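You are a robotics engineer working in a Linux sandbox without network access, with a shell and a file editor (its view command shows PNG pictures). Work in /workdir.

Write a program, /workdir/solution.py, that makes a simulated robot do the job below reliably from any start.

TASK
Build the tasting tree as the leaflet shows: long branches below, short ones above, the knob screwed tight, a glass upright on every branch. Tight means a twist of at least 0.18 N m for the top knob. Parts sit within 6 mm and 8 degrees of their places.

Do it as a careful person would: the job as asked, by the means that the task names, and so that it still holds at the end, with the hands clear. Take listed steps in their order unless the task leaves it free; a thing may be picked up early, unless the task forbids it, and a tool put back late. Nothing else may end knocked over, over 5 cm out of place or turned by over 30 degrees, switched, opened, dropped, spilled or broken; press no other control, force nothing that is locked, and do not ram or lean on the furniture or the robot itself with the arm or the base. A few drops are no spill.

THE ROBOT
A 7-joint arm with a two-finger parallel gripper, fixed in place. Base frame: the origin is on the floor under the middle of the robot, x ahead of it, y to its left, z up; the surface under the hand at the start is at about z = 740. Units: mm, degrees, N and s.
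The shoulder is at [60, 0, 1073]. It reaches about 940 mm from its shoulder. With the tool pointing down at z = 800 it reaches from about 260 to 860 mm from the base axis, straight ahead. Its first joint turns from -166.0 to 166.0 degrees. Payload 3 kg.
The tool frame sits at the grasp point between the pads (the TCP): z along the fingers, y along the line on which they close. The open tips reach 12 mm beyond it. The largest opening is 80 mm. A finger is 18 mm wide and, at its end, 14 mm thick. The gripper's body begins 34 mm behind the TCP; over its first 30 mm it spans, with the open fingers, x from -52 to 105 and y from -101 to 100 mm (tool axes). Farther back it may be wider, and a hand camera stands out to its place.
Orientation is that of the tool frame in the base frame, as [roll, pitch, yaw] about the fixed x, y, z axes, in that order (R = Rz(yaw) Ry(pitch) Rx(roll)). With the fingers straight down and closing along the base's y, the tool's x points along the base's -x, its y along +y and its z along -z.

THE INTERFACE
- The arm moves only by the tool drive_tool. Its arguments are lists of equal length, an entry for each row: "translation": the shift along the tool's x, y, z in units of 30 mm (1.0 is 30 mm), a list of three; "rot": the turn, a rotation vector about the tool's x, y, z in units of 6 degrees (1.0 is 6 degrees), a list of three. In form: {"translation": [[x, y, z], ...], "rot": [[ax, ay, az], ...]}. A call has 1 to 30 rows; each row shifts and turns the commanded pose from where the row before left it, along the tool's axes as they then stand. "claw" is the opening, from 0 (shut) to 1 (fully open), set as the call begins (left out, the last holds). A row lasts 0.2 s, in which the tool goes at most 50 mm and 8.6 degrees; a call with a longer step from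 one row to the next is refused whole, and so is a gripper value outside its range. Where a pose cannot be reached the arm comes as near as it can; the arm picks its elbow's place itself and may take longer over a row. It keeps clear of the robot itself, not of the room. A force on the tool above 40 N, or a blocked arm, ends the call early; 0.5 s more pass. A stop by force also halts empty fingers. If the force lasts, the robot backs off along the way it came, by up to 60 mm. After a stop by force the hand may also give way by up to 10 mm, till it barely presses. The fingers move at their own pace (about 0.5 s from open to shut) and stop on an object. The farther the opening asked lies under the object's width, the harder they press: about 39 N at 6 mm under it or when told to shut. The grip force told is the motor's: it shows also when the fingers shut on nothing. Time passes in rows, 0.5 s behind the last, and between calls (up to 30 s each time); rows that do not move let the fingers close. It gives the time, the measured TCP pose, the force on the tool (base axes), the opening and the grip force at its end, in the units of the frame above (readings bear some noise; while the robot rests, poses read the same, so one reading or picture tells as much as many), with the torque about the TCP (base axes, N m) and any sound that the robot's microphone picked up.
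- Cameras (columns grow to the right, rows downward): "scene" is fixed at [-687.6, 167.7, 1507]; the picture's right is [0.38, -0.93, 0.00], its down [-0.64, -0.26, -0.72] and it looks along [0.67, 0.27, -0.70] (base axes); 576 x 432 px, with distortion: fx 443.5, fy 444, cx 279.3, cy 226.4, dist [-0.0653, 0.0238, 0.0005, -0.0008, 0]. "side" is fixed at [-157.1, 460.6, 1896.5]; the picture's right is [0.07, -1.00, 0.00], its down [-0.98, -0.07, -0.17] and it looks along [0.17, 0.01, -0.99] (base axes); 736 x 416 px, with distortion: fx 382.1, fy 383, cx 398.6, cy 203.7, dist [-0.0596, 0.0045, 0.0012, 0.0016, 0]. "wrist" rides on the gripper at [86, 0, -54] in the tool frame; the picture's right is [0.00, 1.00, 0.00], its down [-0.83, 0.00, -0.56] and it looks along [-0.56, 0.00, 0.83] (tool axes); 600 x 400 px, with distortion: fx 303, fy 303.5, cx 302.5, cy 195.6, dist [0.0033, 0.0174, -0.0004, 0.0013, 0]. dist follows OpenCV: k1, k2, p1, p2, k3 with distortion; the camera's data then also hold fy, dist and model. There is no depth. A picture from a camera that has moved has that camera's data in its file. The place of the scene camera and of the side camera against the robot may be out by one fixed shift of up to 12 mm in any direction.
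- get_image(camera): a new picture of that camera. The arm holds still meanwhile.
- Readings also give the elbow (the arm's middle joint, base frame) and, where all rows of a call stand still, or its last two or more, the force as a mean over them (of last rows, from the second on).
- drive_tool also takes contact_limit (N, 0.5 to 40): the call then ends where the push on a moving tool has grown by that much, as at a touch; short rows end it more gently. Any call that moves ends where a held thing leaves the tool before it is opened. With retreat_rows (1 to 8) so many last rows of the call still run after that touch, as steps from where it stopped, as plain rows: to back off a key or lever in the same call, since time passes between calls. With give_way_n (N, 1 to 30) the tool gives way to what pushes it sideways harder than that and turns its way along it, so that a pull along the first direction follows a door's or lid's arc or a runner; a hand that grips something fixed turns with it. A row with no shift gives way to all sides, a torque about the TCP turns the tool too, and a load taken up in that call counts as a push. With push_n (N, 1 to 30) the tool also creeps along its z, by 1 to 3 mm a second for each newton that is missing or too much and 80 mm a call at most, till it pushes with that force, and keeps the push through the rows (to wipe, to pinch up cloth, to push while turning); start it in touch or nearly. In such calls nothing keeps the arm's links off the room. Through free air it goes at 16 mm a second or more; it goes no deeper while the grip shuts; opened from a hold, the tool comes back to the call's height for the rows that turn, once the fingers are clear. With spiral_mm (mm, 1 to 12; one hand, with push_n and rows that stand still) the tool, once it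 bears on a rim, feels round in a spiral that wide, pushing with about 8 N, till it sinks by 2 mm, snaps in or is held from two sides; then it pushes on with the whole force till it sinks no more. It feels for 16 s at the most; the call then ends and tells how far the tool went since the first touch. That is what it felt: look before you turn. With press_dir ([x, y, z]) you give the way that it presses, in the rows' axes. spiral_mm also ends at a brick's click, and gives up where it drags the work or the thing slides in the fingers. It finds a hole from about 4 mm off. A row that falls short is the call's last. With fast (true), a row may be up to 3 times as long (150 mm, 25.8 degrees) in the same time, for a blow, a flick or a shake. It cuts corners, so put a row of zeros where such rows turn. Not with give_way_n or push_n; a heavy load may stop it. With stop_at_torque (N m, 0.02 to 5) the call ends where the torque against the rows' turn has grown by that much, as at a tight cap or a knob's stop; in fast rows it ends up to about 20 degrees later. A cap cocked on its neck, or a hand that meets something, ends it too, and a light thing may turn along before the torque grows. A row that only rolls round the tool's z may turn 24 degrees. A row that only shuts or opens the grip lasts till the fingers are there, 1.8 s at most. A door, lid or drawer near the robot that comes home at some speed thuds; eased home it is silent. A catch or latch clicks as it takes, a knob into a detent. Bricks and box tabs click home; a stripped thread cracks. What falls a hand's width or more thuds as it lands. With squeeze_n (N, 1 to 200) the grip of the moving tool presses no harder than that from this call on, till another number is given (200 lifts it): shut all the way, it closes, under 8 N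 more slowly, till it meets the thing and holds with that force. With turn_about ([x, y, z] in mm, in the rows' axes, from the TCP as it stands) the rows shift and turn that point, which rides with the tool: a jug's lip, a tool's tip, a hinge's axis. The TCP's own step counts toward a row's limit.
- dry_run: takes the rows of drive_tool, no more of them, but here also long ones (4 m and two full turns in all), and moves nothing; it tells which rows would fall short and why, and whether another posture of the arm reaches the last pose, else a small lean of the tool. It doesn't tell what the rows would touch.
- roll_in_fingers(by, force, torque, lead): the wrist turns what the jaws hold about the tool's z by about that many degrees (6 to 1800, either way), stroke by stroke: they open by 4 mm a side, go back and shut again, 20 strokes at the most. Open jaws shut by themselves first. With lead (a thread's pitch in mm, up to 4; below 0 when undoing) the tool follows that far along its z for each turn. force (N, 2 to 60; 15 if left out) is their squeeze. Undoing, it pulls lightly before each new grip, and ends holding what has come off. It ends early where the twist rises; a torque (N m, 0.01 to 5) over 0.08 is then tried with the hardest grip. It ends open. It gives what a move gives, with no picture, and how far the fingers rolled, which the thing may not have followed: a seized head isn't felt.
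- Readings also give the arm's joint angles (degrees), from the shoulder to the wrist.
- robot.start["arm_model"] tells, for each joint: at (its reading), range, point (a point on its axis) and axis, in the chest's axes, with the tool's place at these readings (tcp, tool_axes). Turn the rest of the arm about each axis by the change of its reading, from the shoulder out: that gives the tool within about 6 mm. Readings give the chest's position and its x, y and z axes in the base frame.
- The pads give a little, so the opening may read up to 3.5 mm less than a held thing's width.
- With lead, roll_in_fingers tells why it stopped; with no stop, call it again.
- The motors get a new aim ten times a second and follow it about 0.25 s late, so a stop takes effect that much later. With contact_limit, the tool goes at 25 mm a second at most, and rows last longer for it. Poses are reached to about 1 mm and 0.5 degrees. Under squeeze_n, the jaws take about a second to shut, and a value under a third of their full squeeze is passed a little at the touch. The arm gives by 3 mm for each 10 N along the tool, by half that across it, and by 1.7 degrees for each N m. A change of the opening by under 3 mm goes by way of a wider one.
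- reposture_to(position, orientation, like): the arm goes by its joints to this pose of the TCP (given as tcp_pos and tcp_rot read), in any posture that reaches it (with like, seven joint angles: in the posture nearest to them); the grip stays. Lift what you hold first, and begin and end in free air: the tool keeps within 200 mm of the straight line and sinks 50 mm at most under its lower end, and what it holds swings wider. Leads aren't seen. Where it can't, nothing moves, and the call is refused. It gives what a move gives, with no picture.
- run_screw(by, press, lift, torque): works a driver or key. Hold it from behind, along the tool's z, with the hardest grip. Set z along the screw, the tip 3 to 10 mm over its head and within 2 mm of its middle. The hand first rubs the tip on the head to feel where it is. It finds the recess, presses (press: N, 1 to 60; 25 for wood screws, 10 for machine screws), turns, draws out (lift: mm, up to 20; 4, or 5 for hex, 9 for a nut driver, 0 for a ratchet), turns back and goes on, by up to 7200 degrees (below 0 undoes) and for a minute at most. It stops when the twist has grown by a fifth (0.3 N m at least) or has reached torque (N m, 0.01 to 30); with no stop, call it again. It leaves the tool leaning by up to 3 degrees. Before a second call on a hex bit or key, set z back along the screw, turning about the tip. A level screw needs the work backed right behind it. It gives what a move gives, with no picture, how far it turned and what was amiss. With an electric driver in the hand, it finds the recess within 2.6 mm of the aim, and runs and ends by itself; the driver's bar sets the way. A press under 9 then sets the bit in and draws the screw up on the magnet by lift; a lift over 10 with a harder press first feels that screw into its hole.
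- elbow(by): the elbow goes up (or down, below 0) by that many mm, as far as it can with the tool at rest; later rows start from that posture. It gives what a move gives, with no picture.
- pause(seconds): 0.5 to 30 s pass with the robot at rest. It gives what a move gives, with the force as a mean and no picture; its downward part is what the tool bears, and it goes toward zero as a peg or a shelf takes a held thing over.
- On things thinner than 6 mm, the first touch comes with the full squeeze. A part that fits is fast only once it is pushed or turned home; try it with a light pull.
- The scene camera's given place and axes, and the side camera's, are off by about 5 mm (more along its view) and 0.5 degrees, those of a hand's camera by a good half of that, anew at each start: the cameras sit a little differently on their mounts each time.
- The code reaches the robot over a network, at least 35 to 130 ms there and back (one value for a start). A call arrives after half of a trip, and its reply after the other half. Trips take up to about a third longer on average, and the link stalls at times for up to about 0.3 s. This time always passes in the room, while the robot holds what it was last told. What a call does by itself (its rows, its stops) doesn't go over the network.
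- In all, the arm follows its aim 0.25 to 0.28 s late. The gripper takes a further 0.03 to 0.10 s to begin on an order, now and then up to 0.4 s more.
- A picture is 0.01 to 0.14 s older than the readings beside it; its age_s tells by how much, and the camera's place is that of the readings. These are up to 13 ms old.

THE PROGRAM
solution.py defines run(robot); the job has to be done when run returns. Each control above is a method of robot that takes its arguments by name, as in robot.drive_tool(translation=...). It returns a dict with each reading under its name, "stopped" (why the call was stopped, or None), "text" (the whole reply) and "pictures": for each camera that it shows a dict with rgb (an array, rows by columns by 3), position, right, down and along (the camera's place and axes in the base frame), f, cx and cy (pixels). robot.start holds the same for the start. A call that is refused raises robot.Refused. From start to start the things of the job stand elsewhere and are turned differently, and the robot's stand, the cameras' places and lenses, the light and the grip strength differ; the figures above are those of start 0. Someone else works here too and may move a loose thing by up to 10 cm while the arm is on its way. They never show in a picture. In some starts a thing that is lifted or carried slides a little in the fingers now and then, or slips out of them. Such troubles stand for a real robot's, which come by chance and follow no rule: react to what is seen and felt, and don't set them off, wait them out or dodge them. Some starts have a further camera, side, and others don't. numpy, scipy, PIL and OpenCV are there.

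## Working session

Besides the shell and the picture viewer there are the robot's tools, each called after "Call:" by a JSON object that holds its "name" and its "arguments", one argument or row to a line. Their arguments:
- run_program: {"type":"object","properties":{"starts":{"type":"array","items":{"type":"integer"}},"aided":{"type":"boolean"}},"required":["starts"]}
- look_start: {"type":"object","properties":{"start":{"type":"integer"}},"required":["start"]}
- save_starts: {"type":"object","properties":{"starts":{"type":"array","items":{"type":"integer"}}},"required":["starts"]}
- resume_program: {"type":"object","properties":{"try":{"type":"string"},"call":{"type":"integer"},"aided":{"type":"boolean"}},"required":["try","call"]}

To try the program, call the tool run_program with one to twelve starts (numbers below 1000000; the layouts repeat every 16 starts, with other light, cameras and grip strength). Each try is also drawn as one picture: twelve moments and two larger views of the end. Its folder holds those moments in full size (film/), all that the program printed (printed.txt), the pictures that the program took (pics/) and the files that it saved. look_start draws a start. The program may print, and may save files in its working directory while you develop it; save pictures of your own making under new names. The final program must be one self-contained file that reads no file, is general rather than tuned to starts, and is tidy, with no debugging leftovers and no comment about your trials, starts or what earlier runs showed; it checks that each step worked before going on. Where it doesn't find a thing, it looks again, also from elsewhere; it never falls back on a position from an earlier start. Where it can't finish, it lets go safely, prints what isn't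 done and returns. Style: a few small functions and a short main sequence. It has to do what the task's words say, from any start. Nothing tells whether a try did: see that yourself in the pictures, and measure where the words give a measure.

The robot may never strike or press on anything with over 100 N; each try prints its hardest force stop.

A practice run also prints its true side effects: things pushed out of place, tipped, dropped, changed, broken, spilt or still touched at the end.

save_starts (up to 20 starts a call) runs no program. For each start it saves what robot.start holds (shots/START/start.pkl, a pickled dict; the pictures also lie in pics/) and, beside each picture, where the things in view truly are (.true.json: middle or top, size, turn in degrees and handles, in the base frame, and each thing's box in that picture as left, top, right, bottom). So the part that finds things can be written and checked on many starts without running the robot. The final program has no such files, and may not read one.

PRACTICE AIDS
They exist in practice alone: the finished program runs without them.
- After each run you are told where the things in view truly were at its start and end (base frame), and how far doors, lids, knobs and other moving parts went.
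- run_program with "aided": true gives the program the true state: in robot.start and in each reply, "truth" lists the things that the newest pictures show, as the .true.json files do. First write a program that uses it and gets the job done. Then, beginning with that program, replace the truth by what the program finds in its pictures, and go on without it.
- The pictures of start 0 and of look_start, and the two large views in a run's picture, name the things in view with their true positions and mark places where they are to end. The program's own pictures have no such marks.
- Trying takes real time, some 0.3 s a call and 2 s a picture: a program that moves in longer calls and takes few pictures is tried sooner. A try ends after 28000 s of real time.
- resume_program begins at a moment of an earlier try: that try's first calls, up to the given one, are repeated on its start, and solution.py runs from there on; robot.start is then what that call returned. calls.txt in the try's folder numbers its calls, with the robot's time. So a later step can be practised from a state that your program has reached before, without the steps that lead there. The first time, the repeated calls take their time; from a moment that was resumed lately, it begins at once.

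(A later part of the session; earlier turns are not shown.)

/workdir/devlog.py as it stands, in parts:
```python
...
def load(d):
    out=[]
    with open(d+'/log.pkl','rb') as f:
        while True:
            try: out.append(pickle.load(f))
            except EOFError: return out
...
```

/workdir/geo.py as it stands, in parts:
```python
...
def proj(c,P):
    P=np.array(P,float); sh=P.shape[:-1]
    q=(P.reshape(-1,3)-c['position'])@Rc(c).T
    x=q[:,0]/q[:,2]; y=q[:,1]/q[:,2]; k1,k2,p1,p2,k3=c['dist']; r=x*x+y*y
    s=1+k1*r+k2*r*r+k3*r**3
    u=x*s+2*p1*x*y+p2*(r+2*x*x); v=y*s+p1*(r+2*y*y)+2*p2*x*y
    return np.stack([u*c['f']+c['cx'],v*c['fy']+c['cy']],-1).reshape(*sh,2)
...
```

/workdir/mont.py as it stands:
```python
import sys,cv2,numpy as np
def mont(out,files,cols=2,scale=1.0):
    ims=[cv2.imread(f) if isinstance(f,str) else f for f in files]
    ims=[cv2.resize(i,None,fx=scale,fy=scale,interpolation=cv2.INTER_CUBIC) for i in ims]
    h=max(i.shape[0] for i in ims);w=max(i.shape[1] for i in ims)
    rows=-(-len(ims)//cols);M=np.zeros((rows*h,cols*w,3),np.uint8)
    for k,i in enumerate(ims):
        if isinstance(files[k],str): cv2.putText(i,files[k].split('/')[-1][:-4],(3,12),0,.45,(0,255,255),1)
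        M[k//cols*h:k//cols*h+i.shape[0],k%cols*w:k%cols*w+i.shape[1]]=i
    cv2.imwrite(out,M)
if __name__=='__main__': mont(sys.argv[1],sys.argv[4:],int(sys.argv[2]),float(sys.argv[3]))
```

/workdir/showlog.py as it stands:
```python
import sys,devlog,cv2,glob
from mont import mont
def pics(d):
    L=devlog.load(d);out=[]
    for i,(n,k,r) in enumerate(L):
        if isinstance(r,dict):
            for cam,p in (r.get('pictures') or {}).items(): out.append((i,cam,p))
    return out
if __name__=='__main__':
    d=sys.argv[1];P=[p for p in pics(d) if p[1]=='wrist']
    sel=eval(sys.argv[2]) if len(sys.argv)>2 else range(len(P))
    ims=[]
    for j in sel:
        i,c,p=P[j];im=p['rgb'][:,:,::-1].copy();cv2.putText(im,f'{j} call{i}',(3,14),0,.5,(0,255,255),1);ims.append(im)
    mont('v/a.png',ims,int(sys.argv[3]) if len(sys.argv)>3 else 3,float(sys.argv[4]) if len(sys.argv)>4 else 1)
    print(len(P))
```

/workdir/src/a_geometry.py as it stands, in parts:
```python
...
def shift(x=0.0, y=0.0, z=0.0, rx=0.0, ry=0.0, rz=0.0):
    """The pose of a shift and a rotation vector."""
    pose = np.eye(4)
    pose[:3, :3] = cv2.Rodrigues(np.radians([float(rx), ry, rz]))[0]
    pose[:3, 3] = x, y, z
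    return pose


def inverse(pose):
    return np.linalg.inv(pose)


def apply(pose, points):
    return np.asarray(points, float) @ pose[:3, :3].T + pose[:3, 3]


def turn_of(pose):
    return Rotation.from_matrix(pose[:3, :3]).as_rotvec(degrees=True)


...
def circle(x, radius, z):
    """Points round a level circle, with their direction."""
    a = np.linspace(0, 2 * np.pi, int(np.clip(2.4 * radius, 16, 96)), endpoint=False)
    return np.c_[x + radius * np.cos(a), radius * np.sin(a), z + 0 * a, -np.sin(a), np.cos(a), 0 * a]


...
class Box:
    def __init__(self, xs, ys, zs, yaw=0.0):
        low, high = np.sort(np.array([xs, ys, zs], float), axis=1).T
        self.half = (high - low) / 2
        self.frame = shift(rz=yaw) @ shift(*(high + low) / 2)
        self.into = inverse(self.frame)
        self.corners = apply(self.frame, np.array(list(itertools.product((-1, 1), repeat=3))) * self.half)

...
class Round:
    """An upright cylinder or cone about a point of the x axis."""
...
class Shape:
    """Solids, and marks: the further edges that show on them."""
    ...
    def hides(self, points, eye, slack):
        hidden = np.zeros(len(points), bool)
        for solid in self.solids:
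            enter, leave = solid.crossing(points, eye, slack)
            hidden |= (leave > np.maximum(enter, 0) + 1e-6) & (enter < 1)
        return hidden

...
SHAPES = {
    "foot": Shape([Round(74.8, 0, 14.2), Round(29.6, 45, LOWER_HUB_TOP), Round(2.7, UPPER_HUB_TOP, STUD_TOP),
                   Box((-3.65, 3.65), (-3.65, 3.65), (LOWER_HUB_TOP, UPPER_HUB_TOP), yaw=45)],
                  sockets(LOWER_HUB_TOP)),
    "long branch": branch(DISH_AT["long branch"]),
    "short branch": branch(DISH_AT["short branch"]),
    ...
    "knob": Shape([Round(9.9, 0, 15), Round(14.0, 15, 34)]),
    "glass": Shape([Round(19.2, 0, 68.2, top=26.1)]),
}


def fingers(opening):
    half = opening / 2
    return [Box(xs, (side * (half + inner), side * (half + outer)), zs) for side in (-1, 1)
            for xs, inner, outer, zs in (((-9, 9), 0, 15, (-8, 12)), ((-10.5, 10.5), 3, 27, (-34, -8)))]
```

View /workdir/v/a.png

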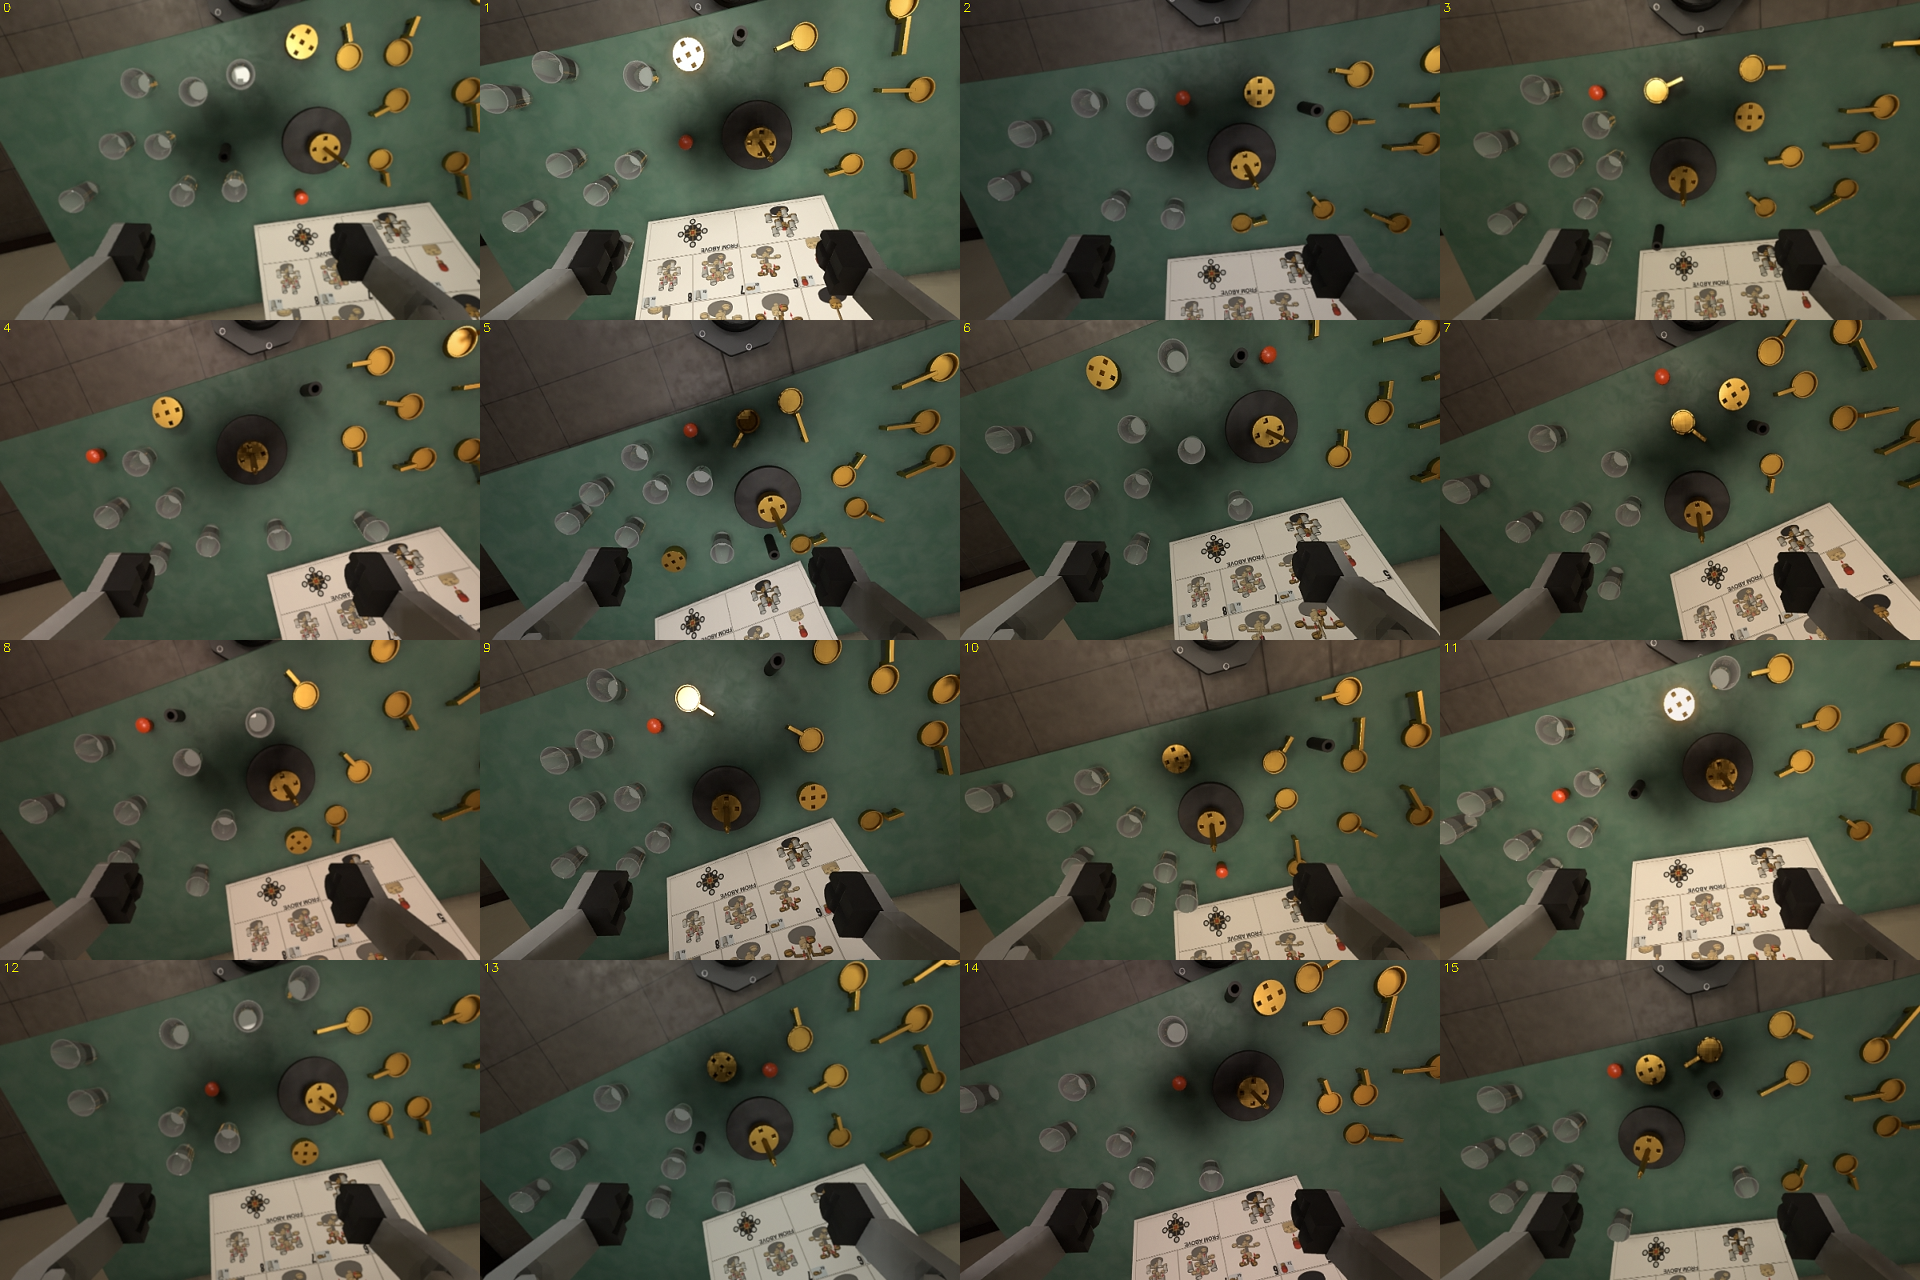

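```bash
cd /workdir; cat > t.py <<'E'
from showlog import *
import numpy as np,geo
from scipy.optimize import least_squares
np.set_printoptions(precision=1,suppress=True,linewidth=150)
# leaflet geometry: fit a rectangle to the white region's outline in all views
def rect(x):
    cx,cy,yaw,w,L,sl,z0=x;a=np.radians(yaw);s=np.radians(sl)
    f=np.array([np.cos(a),np.sin(a),0]);l=np.array([-f[1],f[0],0]);u=f*np.cos(s)+[0,0,np.sin(s)];o=np.array([cx,cy,740+z0])
    return np.array([o-l*w/2,o+l*w/2,o+l*w/2+u*L,o-l*w/2+u*L])
ims=[]
for s in range(16):
    d=f'runs/00{7 if s<8 else 8}_start{s}';P=pics(d)
    sc=[p[2] for p in P if p[1] in('scene','side')]
    if s in (0,2,5,11): ims+= [p['rgb'][:,:,::-1].copy() for p in sc[:1]]
    obs=[]
    for c in sc:
        g=cv2.blur(c['rgb'],(2,2)).astype(float).min(2);l=np.log(cv2.blur(c['rgb'],(3,3))+8.);green=l[...,0]-l[...,1]<-.15
        t=np.median(c['rgb'][...,1][green]);m=(g>1.35*t).astype(np.uint8)
        n,lab,st,cen=cv2.connectedComponentsWithStats(cv2.morphologyEx(m,cv2.MORPH_CLOSE,np.ones((3,3))))
        best=None
        for i in range(1,n):
            if st[i,4]<500: continue
            mm=(lab==i).astype(np.uint8);ring=cv2.dilate(mm,np.ones((13,13)))>cv2.dilate(mm,np.ones((7,7)));sc_=(green&ring).sum()
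            if best is None or sc_>best[0]: best=(sc_,i)
        h=cv2.convexHull(np.argwhere(lab==best[1])[:,::-1].astype(np.int32));q=None
        for e in np.arange(2,30):
            q=cv2.approxPolyDP(h,e,True)
            if len(q)<=4: break
        obs.append((c,q.reshape(-1,2)))
    c,q=obs[0];m=geo.onz(c,q.mean(0),860)[0]
    def res(x):
        r=[]
        for c,q in obs:
            uv=geo.proj(c,rect(x));D=np.linalg.norm(uv[:,None]-q[None],axis=2).argmin(1);r.append((uv-q[D]).ravel())
        return np.r_[np.concatenate(r),(x[3:]-[430,300,57,0])/[50,50,10,3]]
    a=np.degrees(np.arctan2(m[1],m[0]-60));x0=[m[0]-80*np.cos(np.radians(a)),m[1]-80*np.sin(np.radians(a)),a,430,300,57,0]
    o=least_squares(res,x0);print(s,len(obs),o.x,np.abs(o.fun).max().round(1),round(a))
mont('v/a.png',ims,2,1.4)
E
python t.py
```

```text
0 2 [ -5.7 775.8  85.3 422.7 296.5  58.7  -7.9] 3.2 96
1 2 [174.6 713.8  87.9 406.2 267.6  71.3  13.9] 23.2 80
2 2 [664.4 596.8  43.8 417.9 301.8  60.5   8.7] 2.9 45
3 2 [ 72.3 827.3  91.9 414.  290.   65.6  10. ] 24.1 89
4 2 [ 34.5 816.5  93.7 407.5 312.2  62.9  -1.2] 10.3 93
5 2 [315.8 856.  102.4 398.2 286.4  60.5   9.5] 9.7 76
6 2 [170.6 715.5  87.1 417.2 302.4  62.2   9.2] 3.1 83
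7 2 [179.3 754.7  98.  418.7 301.   60.1  -1.5] 2.4 82
8 2 [129.2 962.3  80.1 472.5 249.8  96.4 -27.7] 40.6 84
9 2 [232.5 699.5  95.3 415.7 299.4  61.6   5.4] 4.4 78
10 2 [142.3 867.3  93.  420.9 284.9  61.4  -2.4] 17.7 86
11 2 [640.4 426.9  37.9 406.4 272.9  70.3   6.4] 13.5 36
12 2 [133.8 747.   89.5 415.4 301.5  61.2   9.8] 3.3 84
13 2 [272.7 765.5  93.3 397.2 280.8  64.1  19.7] 22.1 78
14 2 [287.1 774.4  88.9 424.9 299.2  58.8  -5.3] 1.9 74
15 2 [215.3 876.6  86.1 418.8 303.3  60.9  10.3] 3.4 81
```

View /workdir/v/a.png

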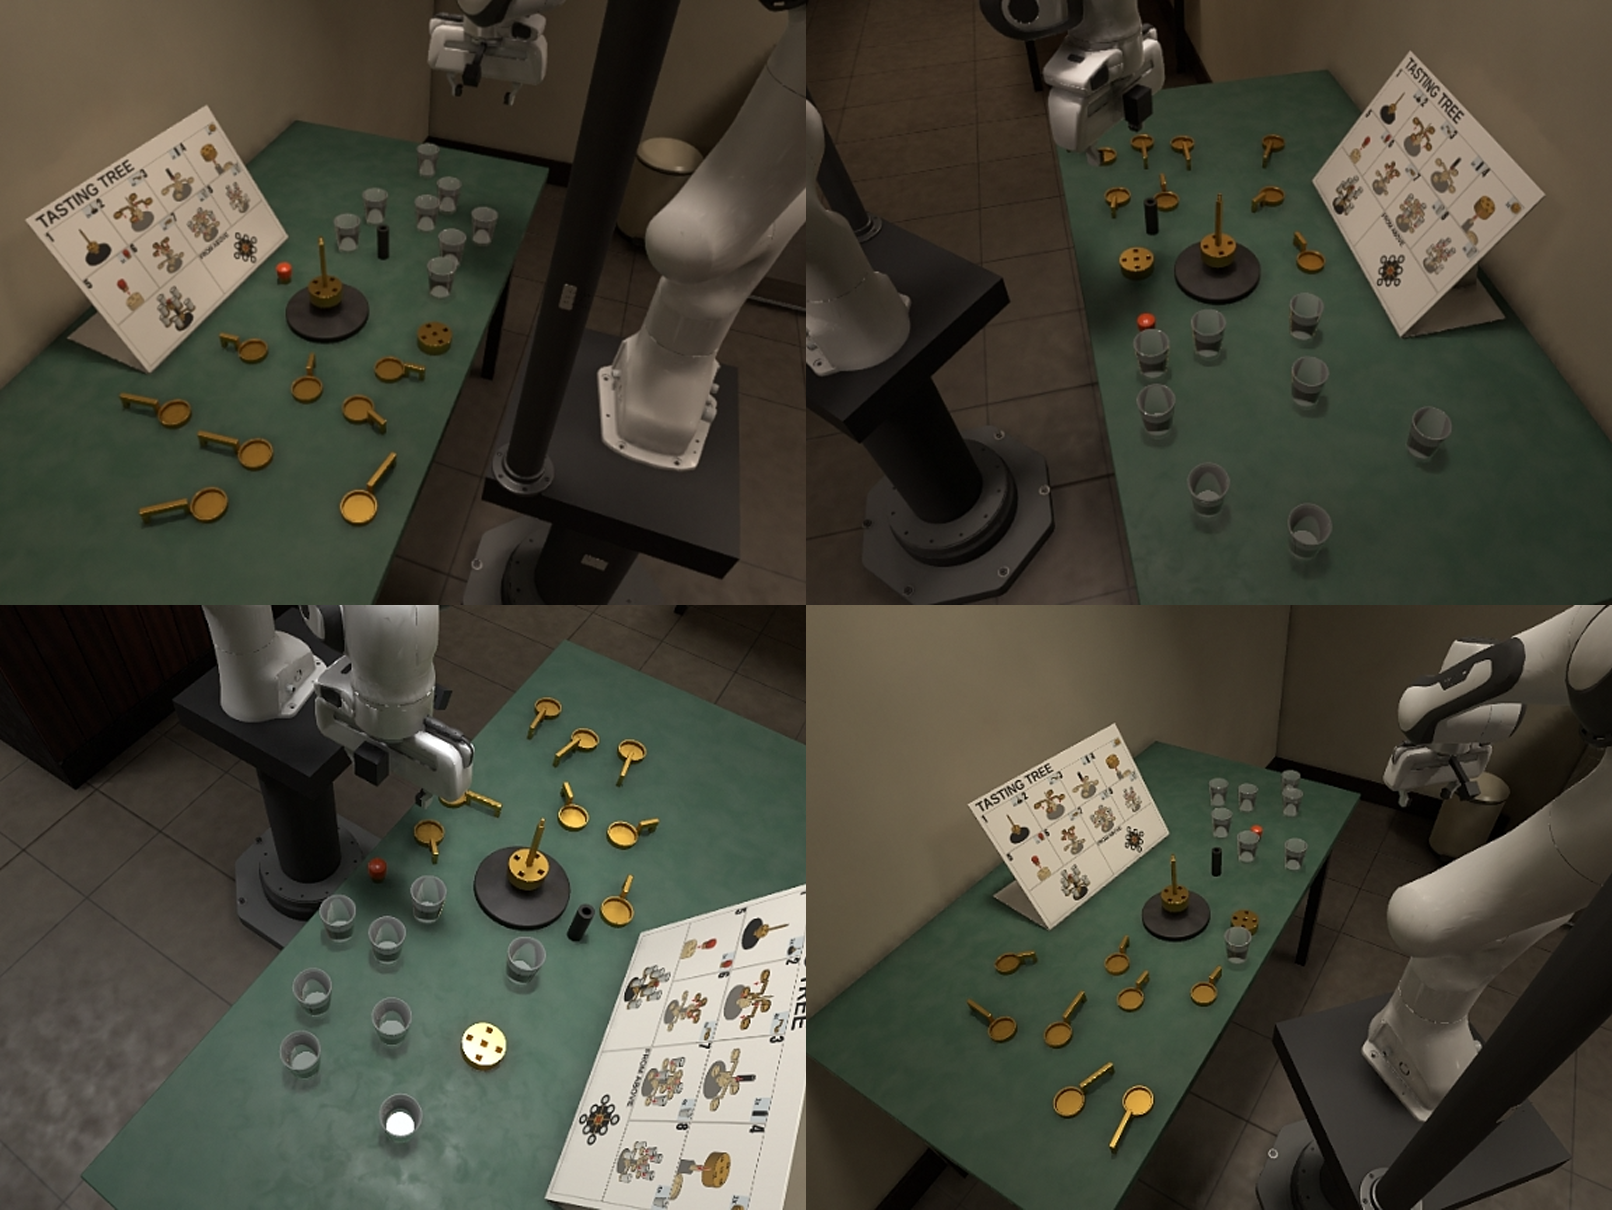

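```bash
cd /workdir; python - <<'E'
s=open('src/a_geometry.py').read()
s=s.replace('''    def __init__(self, xs, ys, zs, yaw=0.0):
''','''    def __init__(self, xs, ys, zs, **turn):
''').replace("shift(rz=yaw) @ shift(*(high + low) / 2)","shift(**turn) @ shift(*(high + low) / 2)").replace("UPPER_HUB_TOP), yaw=45)","UPPER_HUB_TOP), rz=45)")
s=s.replace('''    "glass": Shape([Round(19.2, 0, 68.2, top=26.1)]),
''','''    "glass": Shape([Round(19.2, 0, 68.2, top=26.1)]),
    "leaflet": Shape([Box((0, 297), (-210, 210), (-1, 1), ry=-60)]),
''')
s=s.replace('''def apply(pose''','''def apply(pose''')
s=s.replace('''def inverse(pose):
    return np.linalg.inv(pose)
''','''def inverse(pose):
    return np.linalg.inv(pose)
''')
s=s.replace('''def fingers(opening):
    half = opening / 2
    return [Box(xs, (side * (half + inner), side * (half + outer)), zs) for side in (-1, 1)
            for xs, inner, outer, zs in (((-9, 9), 0, 15, (-8, 12)), ((-10.5, 10.5), 3, 27, (-34, -8)))]
''','''def fingers(opening):
    half = opening / 2
    return [Box(xs, (side * (half + inner), side * (half + outer)), zs) for side in (-1, 1)
            for xs, inner, outer, zs in (((-9, 9), 0, 15, (-8, 12)), ((-10.5, 10.5), 3, 27, (-34, -8)))]


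class Part:
    def __init__(self, kind, pose):
        self.kind, self.shape, self.pose = kind, SHAPES[kind], pose

    @property
    def at(self):
        return self.pose[:3, 3]
''')
open('src/a_geometry.py','w').write(s)
E
cat > src/b_vision.py <<'E'
# ---------------------------------------------------------------- pictures

def sample(image, pixels):
    flat = pixels.reshape(-1, pixels.shape[-2], 2).astype(np.float32)
    values = cv2.remap(image, flat, None, cv2.INTER_LINEAR, borderMode=cv2.BORDER_REPLICATE)
    return values.reshape(pixels.shape[:-1] + image.shape[2:])


def grain_of(image, blur):
    """The direction of the edges as a vector of twice their angle, of length up to one."""
    gx, gy = (cv2.Sobel(image, -1, *d, scale=1 / 8) for d in ((1, 0), (0, 1)))
    tensor = np.dstack([(gx * gx - gy * gy).sum(2), 2 * (gx * gy).sum(2), (gx * gx + gy * gy).sum(2)])
    tensor = cv2.GaussianBlur(tensor, (0, 0), 0.7)
    return cv2.GaussianBlur(tensor[..., :2] / (tensor[..., 2:] + 0.005), (0, 0), blur)


def doubled(normals):
    return np.stack([normals[..., 0] ** 2 - normals[..., 1] ** 2, 2 * normals[..., 0] * normals[..., 1]], -1)


def colours_of(rgb):
    """Masks of the table's green, of brass, of the knob's red, of the leaflet's white, and of grey."""
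    smooth = cv2.blur(rgb, (3, 3))
    logs = np.log(smooth + 8)
    red, yellow = logs[..., 0] - logs[..., 1], logs[..., 1] - logs[..., 2]
    green = red < -0.15
    level, cast = (np.median(x[green]) if green.any() else 0.0 for x in (smooth[..., 1], yellow))
    masks = {"green": green & (yellow < cast + 0.3), "red": red > 0.62}
    masks["brass"] = ((yellow > cast + 0.3) | (smooth[..., 0] > 245)) & ~masks["red"]
    masks["grey"] = ~(masks["green"] | masks["red"] | masks["brass"])
    masks["white"] = (smooth.min(2) > 1.3 * level) & ~green & (yellow < cast + 0.2)
    return {name: mask.astype(np.float32) for name, mask in masks.items()}


class View:
    """A picture, with what is needed to compare it with shapes."""

    def __init__(self, picture, mount=np.eye(4), hand=None, opening=0.0):
        self.lens, self.hand, self.stated = picture, hand, np.eye(4)
        self.stated[:3] = np.column_stack([picture[key] for key in ("right", "down", "along", "position")])
        self.camera = self.stated @ mount
        self.fingers = Shape(fingers(opening))
        rgb = picture["rgb"].astype(np.float32)
        logs = np.log(rgb + 8)
        self.tones = np.dstack([0.25 * np.sqrt(rgb + 4).mean(2), 2 * (logs[..., 0] - logs[..., 1]),
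                                1.5 * (logs[..., 1] - logs[..., 2])])
        self.grain = grain_of(self.tones, 0.7)
        self.colours = colours_of(rgb)

    def project(self, points, camera=None):
        local = apply(inverse(self.camera if camera is None else camera), points)
        x, y = (local[..., i] / np.maximum(local[..., 2], 1) for i in (0, 1))
        k1, k2, p1, p2, _ = self.lens["dist"]
        r2 = np.minimum(x * x + y * y, 3)
        scale = 1 + k1 * r2 + k2 * r2 * r2 + 2 * (p1 * y + p2 * x)
        return np.stack([(x * scale + p2 * r2) * self.lens["f"] + self.lens["cx"],
                         (y * scale + p1 * r2) * self.lens["fy"] + self.lens["cy"]], -1)

    def sees(self, points, others=()):
        """Which points are in the picture and hidden neither by the fingers nor by other parts."""
        eye, pixels = self.camera[:3, 3], self.project(points)
        seen = ((pixels > 4) & (pixels < np.array(self.tones.shape[1::-1]) - 5)).all(1)
        screens = [(other.shape, other.pose, 0.8) for other in others]
        screens += [] if self.hand is None else [(self.fingers, self.hand, 1.5)]
        for shape, pose, slack in screens:
            if seen.any():
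                into = inverse(pose)
                seen[seen] = ~shape.hides(apply(into, points[seen]), apply(into, eye), slack)
        return seen

    def outline(self, part, others=()):
        """The part's edge points in sight (in its own frame), their pixels and the edges' normals."""
        edges = part.shape.outline(apply(inverse(part.pose), self.camera[:3, 3]))
        edges = edges[self.sees(apply(part.pose, edges[:, :3]), [o for o in others if o is not part])]
        pixels = self.project(apply(part.pose, edges[:, :3]))
        along = self.project(apply(part.pose, edges[:, :3] + edges[:, 3:])) - pixels
        length = np.linalg.norm(along, axis=1)
        keep = length > 0.25
        return edges[keep, :3], pixels[keep], (along[:, ::-1] * [-1, 1])[keep] / length[keep, None]

    def match(self, part, reach, others=()):
        """Edge points of the part, with the nearest edge in the picture across each, and its normal."""
        points, pixels, normals = self.outline(part, others)
        if len(points) == 0:
            return points, pixels, normals
        steps = np.arange(-reach - 1, reach + 1.01, 0.5)
        across = pixels[:, None] + steps[:, None] * normals[:, None]
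        profile = sum(sample(self.tones, across + side * (normals[:, None, ::-1] * [-1, 1]))
                      for side in (-1, 0, 1)) / 3
        slope, steps = np.linalg.norm(profile[:, 3:] - profile[:, :-3], axis=2), steps[1:-2] + 0.25
        before, here, after = slope[:, :-2], slope[:, 1:-1], slope[:, 2:]
        merit = np.minimum(here, 0.5) * (here >= np.maximum(before, after)) * np.exp(-(steps[1:-1] / reach) ** 2)
        offset = steps[1:-1] + 0.25 * (before - after) / np.minimum(before - 2 * here + after, -1e-6)
        offset, found = offset[np.arange(len(points)), merit.argmax(1)], merit.max(1) > 0.08
        return points[found], (pixels + offset[:, None] * normals)[found], normals[found]


def support(part, views, others=()):
    """How well the pictures show the part's edges (up to 1), and how many edge points are in sight."""
    scores = [np.zeros(0)]
    for view in views:
        _, pixels, normals = view.outline(part, others)
        if len(pixels):
            scores.append((sample(view.grain, pixels) * doubled(normals)).sum(1))
    scores = np.concatenate(scores)
    return scores.sum() / (len(scores) + 10), len(scores)


def settle(residuals, play, softness):
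    """One robust least-squares step for unknowns that may vary by about `play` each."""
    errors = residuals(np.zeros(len(play)))
    slopes = np.column_stack([(residuals(0.01 * unit) - errors) / 0.01 if free else 0 * errors
                              for unit, free in zip(np.eye(len(play)), play)]) * play
    step = np.zeros(len(play))
    for _ in range(8):
        weighted = slopes.T / (1 + ((errors + slopes @ step) / softness) ** 2)
        step = -np.linalg.solve(weighted @ slopes + np.eye(len(play)), weighted @ errors)
    return step * play


ON_TABLE = (10, 10, 0, 0, 0, 10)


def fit(part, views, others=(), play=ON_TABLE, reaches=(4, 3, 2, 1.5), mount_play=(0,) * 6):
    """Moves the part (and, given play, the camera on its mount) till its edges lie on the pictures'."""
    for reach in reaches:
        matches = [view.match(part, reach, others) for view in views]

        def residuals(x):
            pose, nudge = part.pose @ shift(*x[:6]), shift(*x[6:])
            return np.concatenate([((view.project(apply(pose, points), view.camera @ nudge) - pixels) * normals).sum(1)
                                   for view, (points, pixels, normals) in zip(views, matches)])

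        step = settle(residuals, np.array(play + mount_play, float), reach / 4)
        part.pose = part.pose @ shift(*step[:6])
        for view in views:
            view.camera = view.camera @ shift(*step[6:])


def scan(part, views, others=(), span=12.0, step=1.5, yaws=(0,)):
    """Moves the part to the best of a grid of level shifts and turns."""
    ticks = np.arange(-span, span + 0.01, step)
    shifts = np.array([(x, y, 0) for x in ticks for y in ticks])
    poses, scores = [part.pose @ shift(rz=yaw) for yaw in yaws], []
    for pose in poses:
        total, count = np.zeros(len(shifts)), 10
        for view in views:
            points, _, normals = view.outline(Part(part.kind, pose), [o for o in others if o is not part])
            if len(points):
                grain = sample(view.grain, view.project(apply(pose, points) + shifts[:, None]))
                total, count = total + (grain * doubled(normals)).sum((1, 2)), count + len(points)
        scores.append(total / count)
    turn, place = np.unravel_index(np.argmax(scores), np.shape(scores))
    part.pose = shift(*shifts[place]) @ poses[turn]
E
cat > lib.py <<'E'
"dev: loads the sources as one module"
import glob as _g
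for _f in sorted(_g.glob('/workdir/src/[a-y]_*.py')): exec(compile(open(_f).read(),_f,'exec'))
np.set_printoptions(precision=2,suppress=True,linewidth=170)
import devlog,json,pickle
from mont import mont
def pose_of(r):
    p=shift(*r['tcp_pos']);p[:3,:3]=Rotation.from_euler('xyz',r['tcp_rot'],degrees=True).as_matrix();return p
def views_of(d,mount=np.eye(4)):
    L=devlog.load(d);V=[];last=None
    for i,(n,k,r) in enumerate(L):
        if not isinstance(r,dict): continue
        if 'tcp_pos' in r: last=r
        if 'wrist' in (r.get('pictures') or {}):
            v=View(r['pictures']['wrist'],mount,pose_of(last),last['gripper_width']);v.call=i;v.truth=r.get('truth');V.append(v)
    return V,L
NAMES={'tree foot':'foot','trunk sleeve':'sleeve','upper hub':'hub','tasting glass':'glass'}
def truth_part(t):
    k=NAMES.get(t['name'],t['name']);c=t['centre'];p=shift(c[0],c[1],c[2]-t['size'][2]/2,rz=t['yaw'])
    if 'branch' in k: p=p@shift(-(t['size'][0]/2-3.7))
    return Part(k,p)
def draw(view,parts,Z=1,others=None,crop=False,size=400):
    im=(255*(view.lens['rgb'][:,:,::-1]/255.)**.7).astype(np.uint8);uv=[view.outline(p,parts if others is None else others)[1] for p in parts];uv=np.vstack(uv+[np.zeros((0,2))])
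    if crop and len(uv):
        lo,hi=uv.min(0),uv.max(0);Z=size/((hi-lo).max()+24);m=(lo+hi)/2;A=np.array([[Z,0,size/2-Z*m[0]],[0,Z,size/2-Z*m[1]]]);sz=(size,size)
    elif crop: return np.zeros((size,size,3),np.uint8)
    else: A=np.array([[Z,0,0],[0,Z,0.]]);sz=(int(im.shape[1]*Z),int(im.shape[0]*Z))
    im=cv2.warpAffine(im,A,sz,flags=cv2.INTER_CUBIC)
    for u in uv: cv2.circle(im,tuple(np.round((A@np.r_[u,1])*16).astype(int).tolist()),12 if Z>1.2 else 6,(255,0,255),-1,cv2.LINE_AA,4)
    return im
def survey_dir(s): return f'/workdir/runs/00{7 if s<8 else 8}_start{s}'
E
cat > t.py <<'E'
from lib import *
import time
ims=[]
for s in range(16):
    V,L=views_of(survey_dir(s));t0=time.time()
    T=[t for t in V[-1].truth if t['name']=='tree foot'][0];f=truth_part(T);f0=f.pose.copy()
    W=[v for v in V[5:] if any(t['name']=='tree foot' and np.allclose(t['centre'],T['centre'],atol=1) for t in v.truth)]
    f.pose=f.pose@shift(2,-2,0,0,0,3)
    fit(f,W,play=(5,5,3,0,0,5),reaches=(8,6,4,3,2,1.5,1.5),mount_play=(3,3,5,.5,.5,.5))
    m=inverse(W[0].stated)@W[0].camera;e=inverse(f0)@f.pose
    print(s,len(W),'mount',m[:3,3],turn_of(m),'err',f.at-f0[:3,3],turn_of(e)[2].round(2),np.array([support(f,[v])[0] for v in W]),round(time.time()-t0,2))
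    pickle.dump(m,open(f'v/mount{s}.pkl','wb'))
    if s in (2,13):
        c=V[2].colours;ims+=[V[2].lens['rgb'][:,:,::-1].copy(),(np.dstack([c['white']+.4*c['grey'],c['green']*.5+c['brass']+.4*c['grey']+c['white'],c['red']+c['brass']+.4*c['grey']+c['white']]).clip(0,1)*255).astype(np.uint8),(np.linalg.norm(V[2].grain,axis=2)[...,None]*[255,255,255]).astype(np.uint8)]
        g=np.mgrid[0:400,0:600];v=W[1];ims+=[draw(v,[f]) for v in W[:3]]
mont('v/a.png',ims,3)
E
python t.py
```

```text
0 4 mount [-1.64  0.18 -5.3 ] [-0.07  0.58 -0.41] err [-0.23 -1.15  0.26] 0.17 [0.7  0.72 0.71 0.67] 0.23
1 4 mount [0.25 1.56 4.  ] [ 0.14  0.31 -0.13] err [-1.53  0.9   0.69] 0.53 [0.75 0.73 0.73 0.7 ] 0.23
2 4 mount [-2.56 -1.55  2.04] [ 0.22 -0.09  0.03] err [0.32 0.64 0.22] 0.7 [0.66 0.72 0.68 0.68] 0.19
3 4 mount [-1.4  -0.12 -1.52] [ 0.07  0.25 -0.31] err [-0.81  1.22  0.83] 0.37 [0.69 0.73 0.7  0.69] 0.2
4 4 mount [-1.67 -0.53  3.22] [-0.03 -0.22  0.38] err [-0.35 -0.19  0.47] 0.31 [0.71 0.7  0.73 0.64] 0.2
5 4 mount [ 0.65 -0.48 -4.22] [ 0.11  0.08 -0.08] err [-0.57  1.46  0.4 ] -0.18 [0.69 0.73 0.75 0.67] 0.2
6 4 mount [-0.24  2.08 -0.36] [-0.35  0.26 -0.24] err [ 1.3  -0.42  0.49] 0.44 [0.7  0.73 0.73 0.67] 0.19
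7 4 mount [-1.28 -2.01 -2.28] [ 0.03  0.21 -0.22] err [1.59 0.41 0.43] 0.42 [0.66 0.73 0.71 0.71] 0.21
8 4 mount [ 2.52  1.22 -0.85] [-0.27  0.41 -0.29] err [0.94 0.14 0.07] 0.18 [0.68 0.71 0.7  0.64] 0.21
9 4 mount [-3.4   1.08  3.68] [ 0.1   0.05 -0.52] err [-0.74 -0.83  1.42] 0.46 [0.71 0.74 0.73 0.7 ] 0.22
10 4 mount [-1.27  0.55 -4.09] [-0.12  0.07 -0.22] err [-0.67  0.81  0.5 ] 0.23 [0.69 0.72 0.72 0.67] 0.24
11 4 mount [-0.58 -0.29 -0.82] [-0.1   0.32 -0.29] err [0.9  0.1  0.61] -0.07 [0.7  0.7  0.74 0.69] 0.21
12 4 mount [-2.4   0.79 -2.16] [-0.07  0.19 -0.41] err [ 1.41 -0.44  0.39] 0.31 [0.66 0.71 0.68 0.63] 0.22
13 4 mount [-2.63  2.78  1.25] [-0.06  0.4  -0.14] err [-0.24 -1.41  0.7 ] 0.5 [0.69 0.72 0.72 0.64] 0.39
14 4 mount [3.05 0.57 3.03] [-0.03 -0.23 -0.14] err [-0.8   0.41  0.41] 0.04 [0.65 0.74 0.73 0.7 ] 0.21
15 4 mount [-0.02  0.7   5.4 ] [ 0.22  0.33 -0.59] err [-0.1  -1.06  0.5 ] 0.21 [0.66 0.75 0.7  0.7 ] 0.2
```

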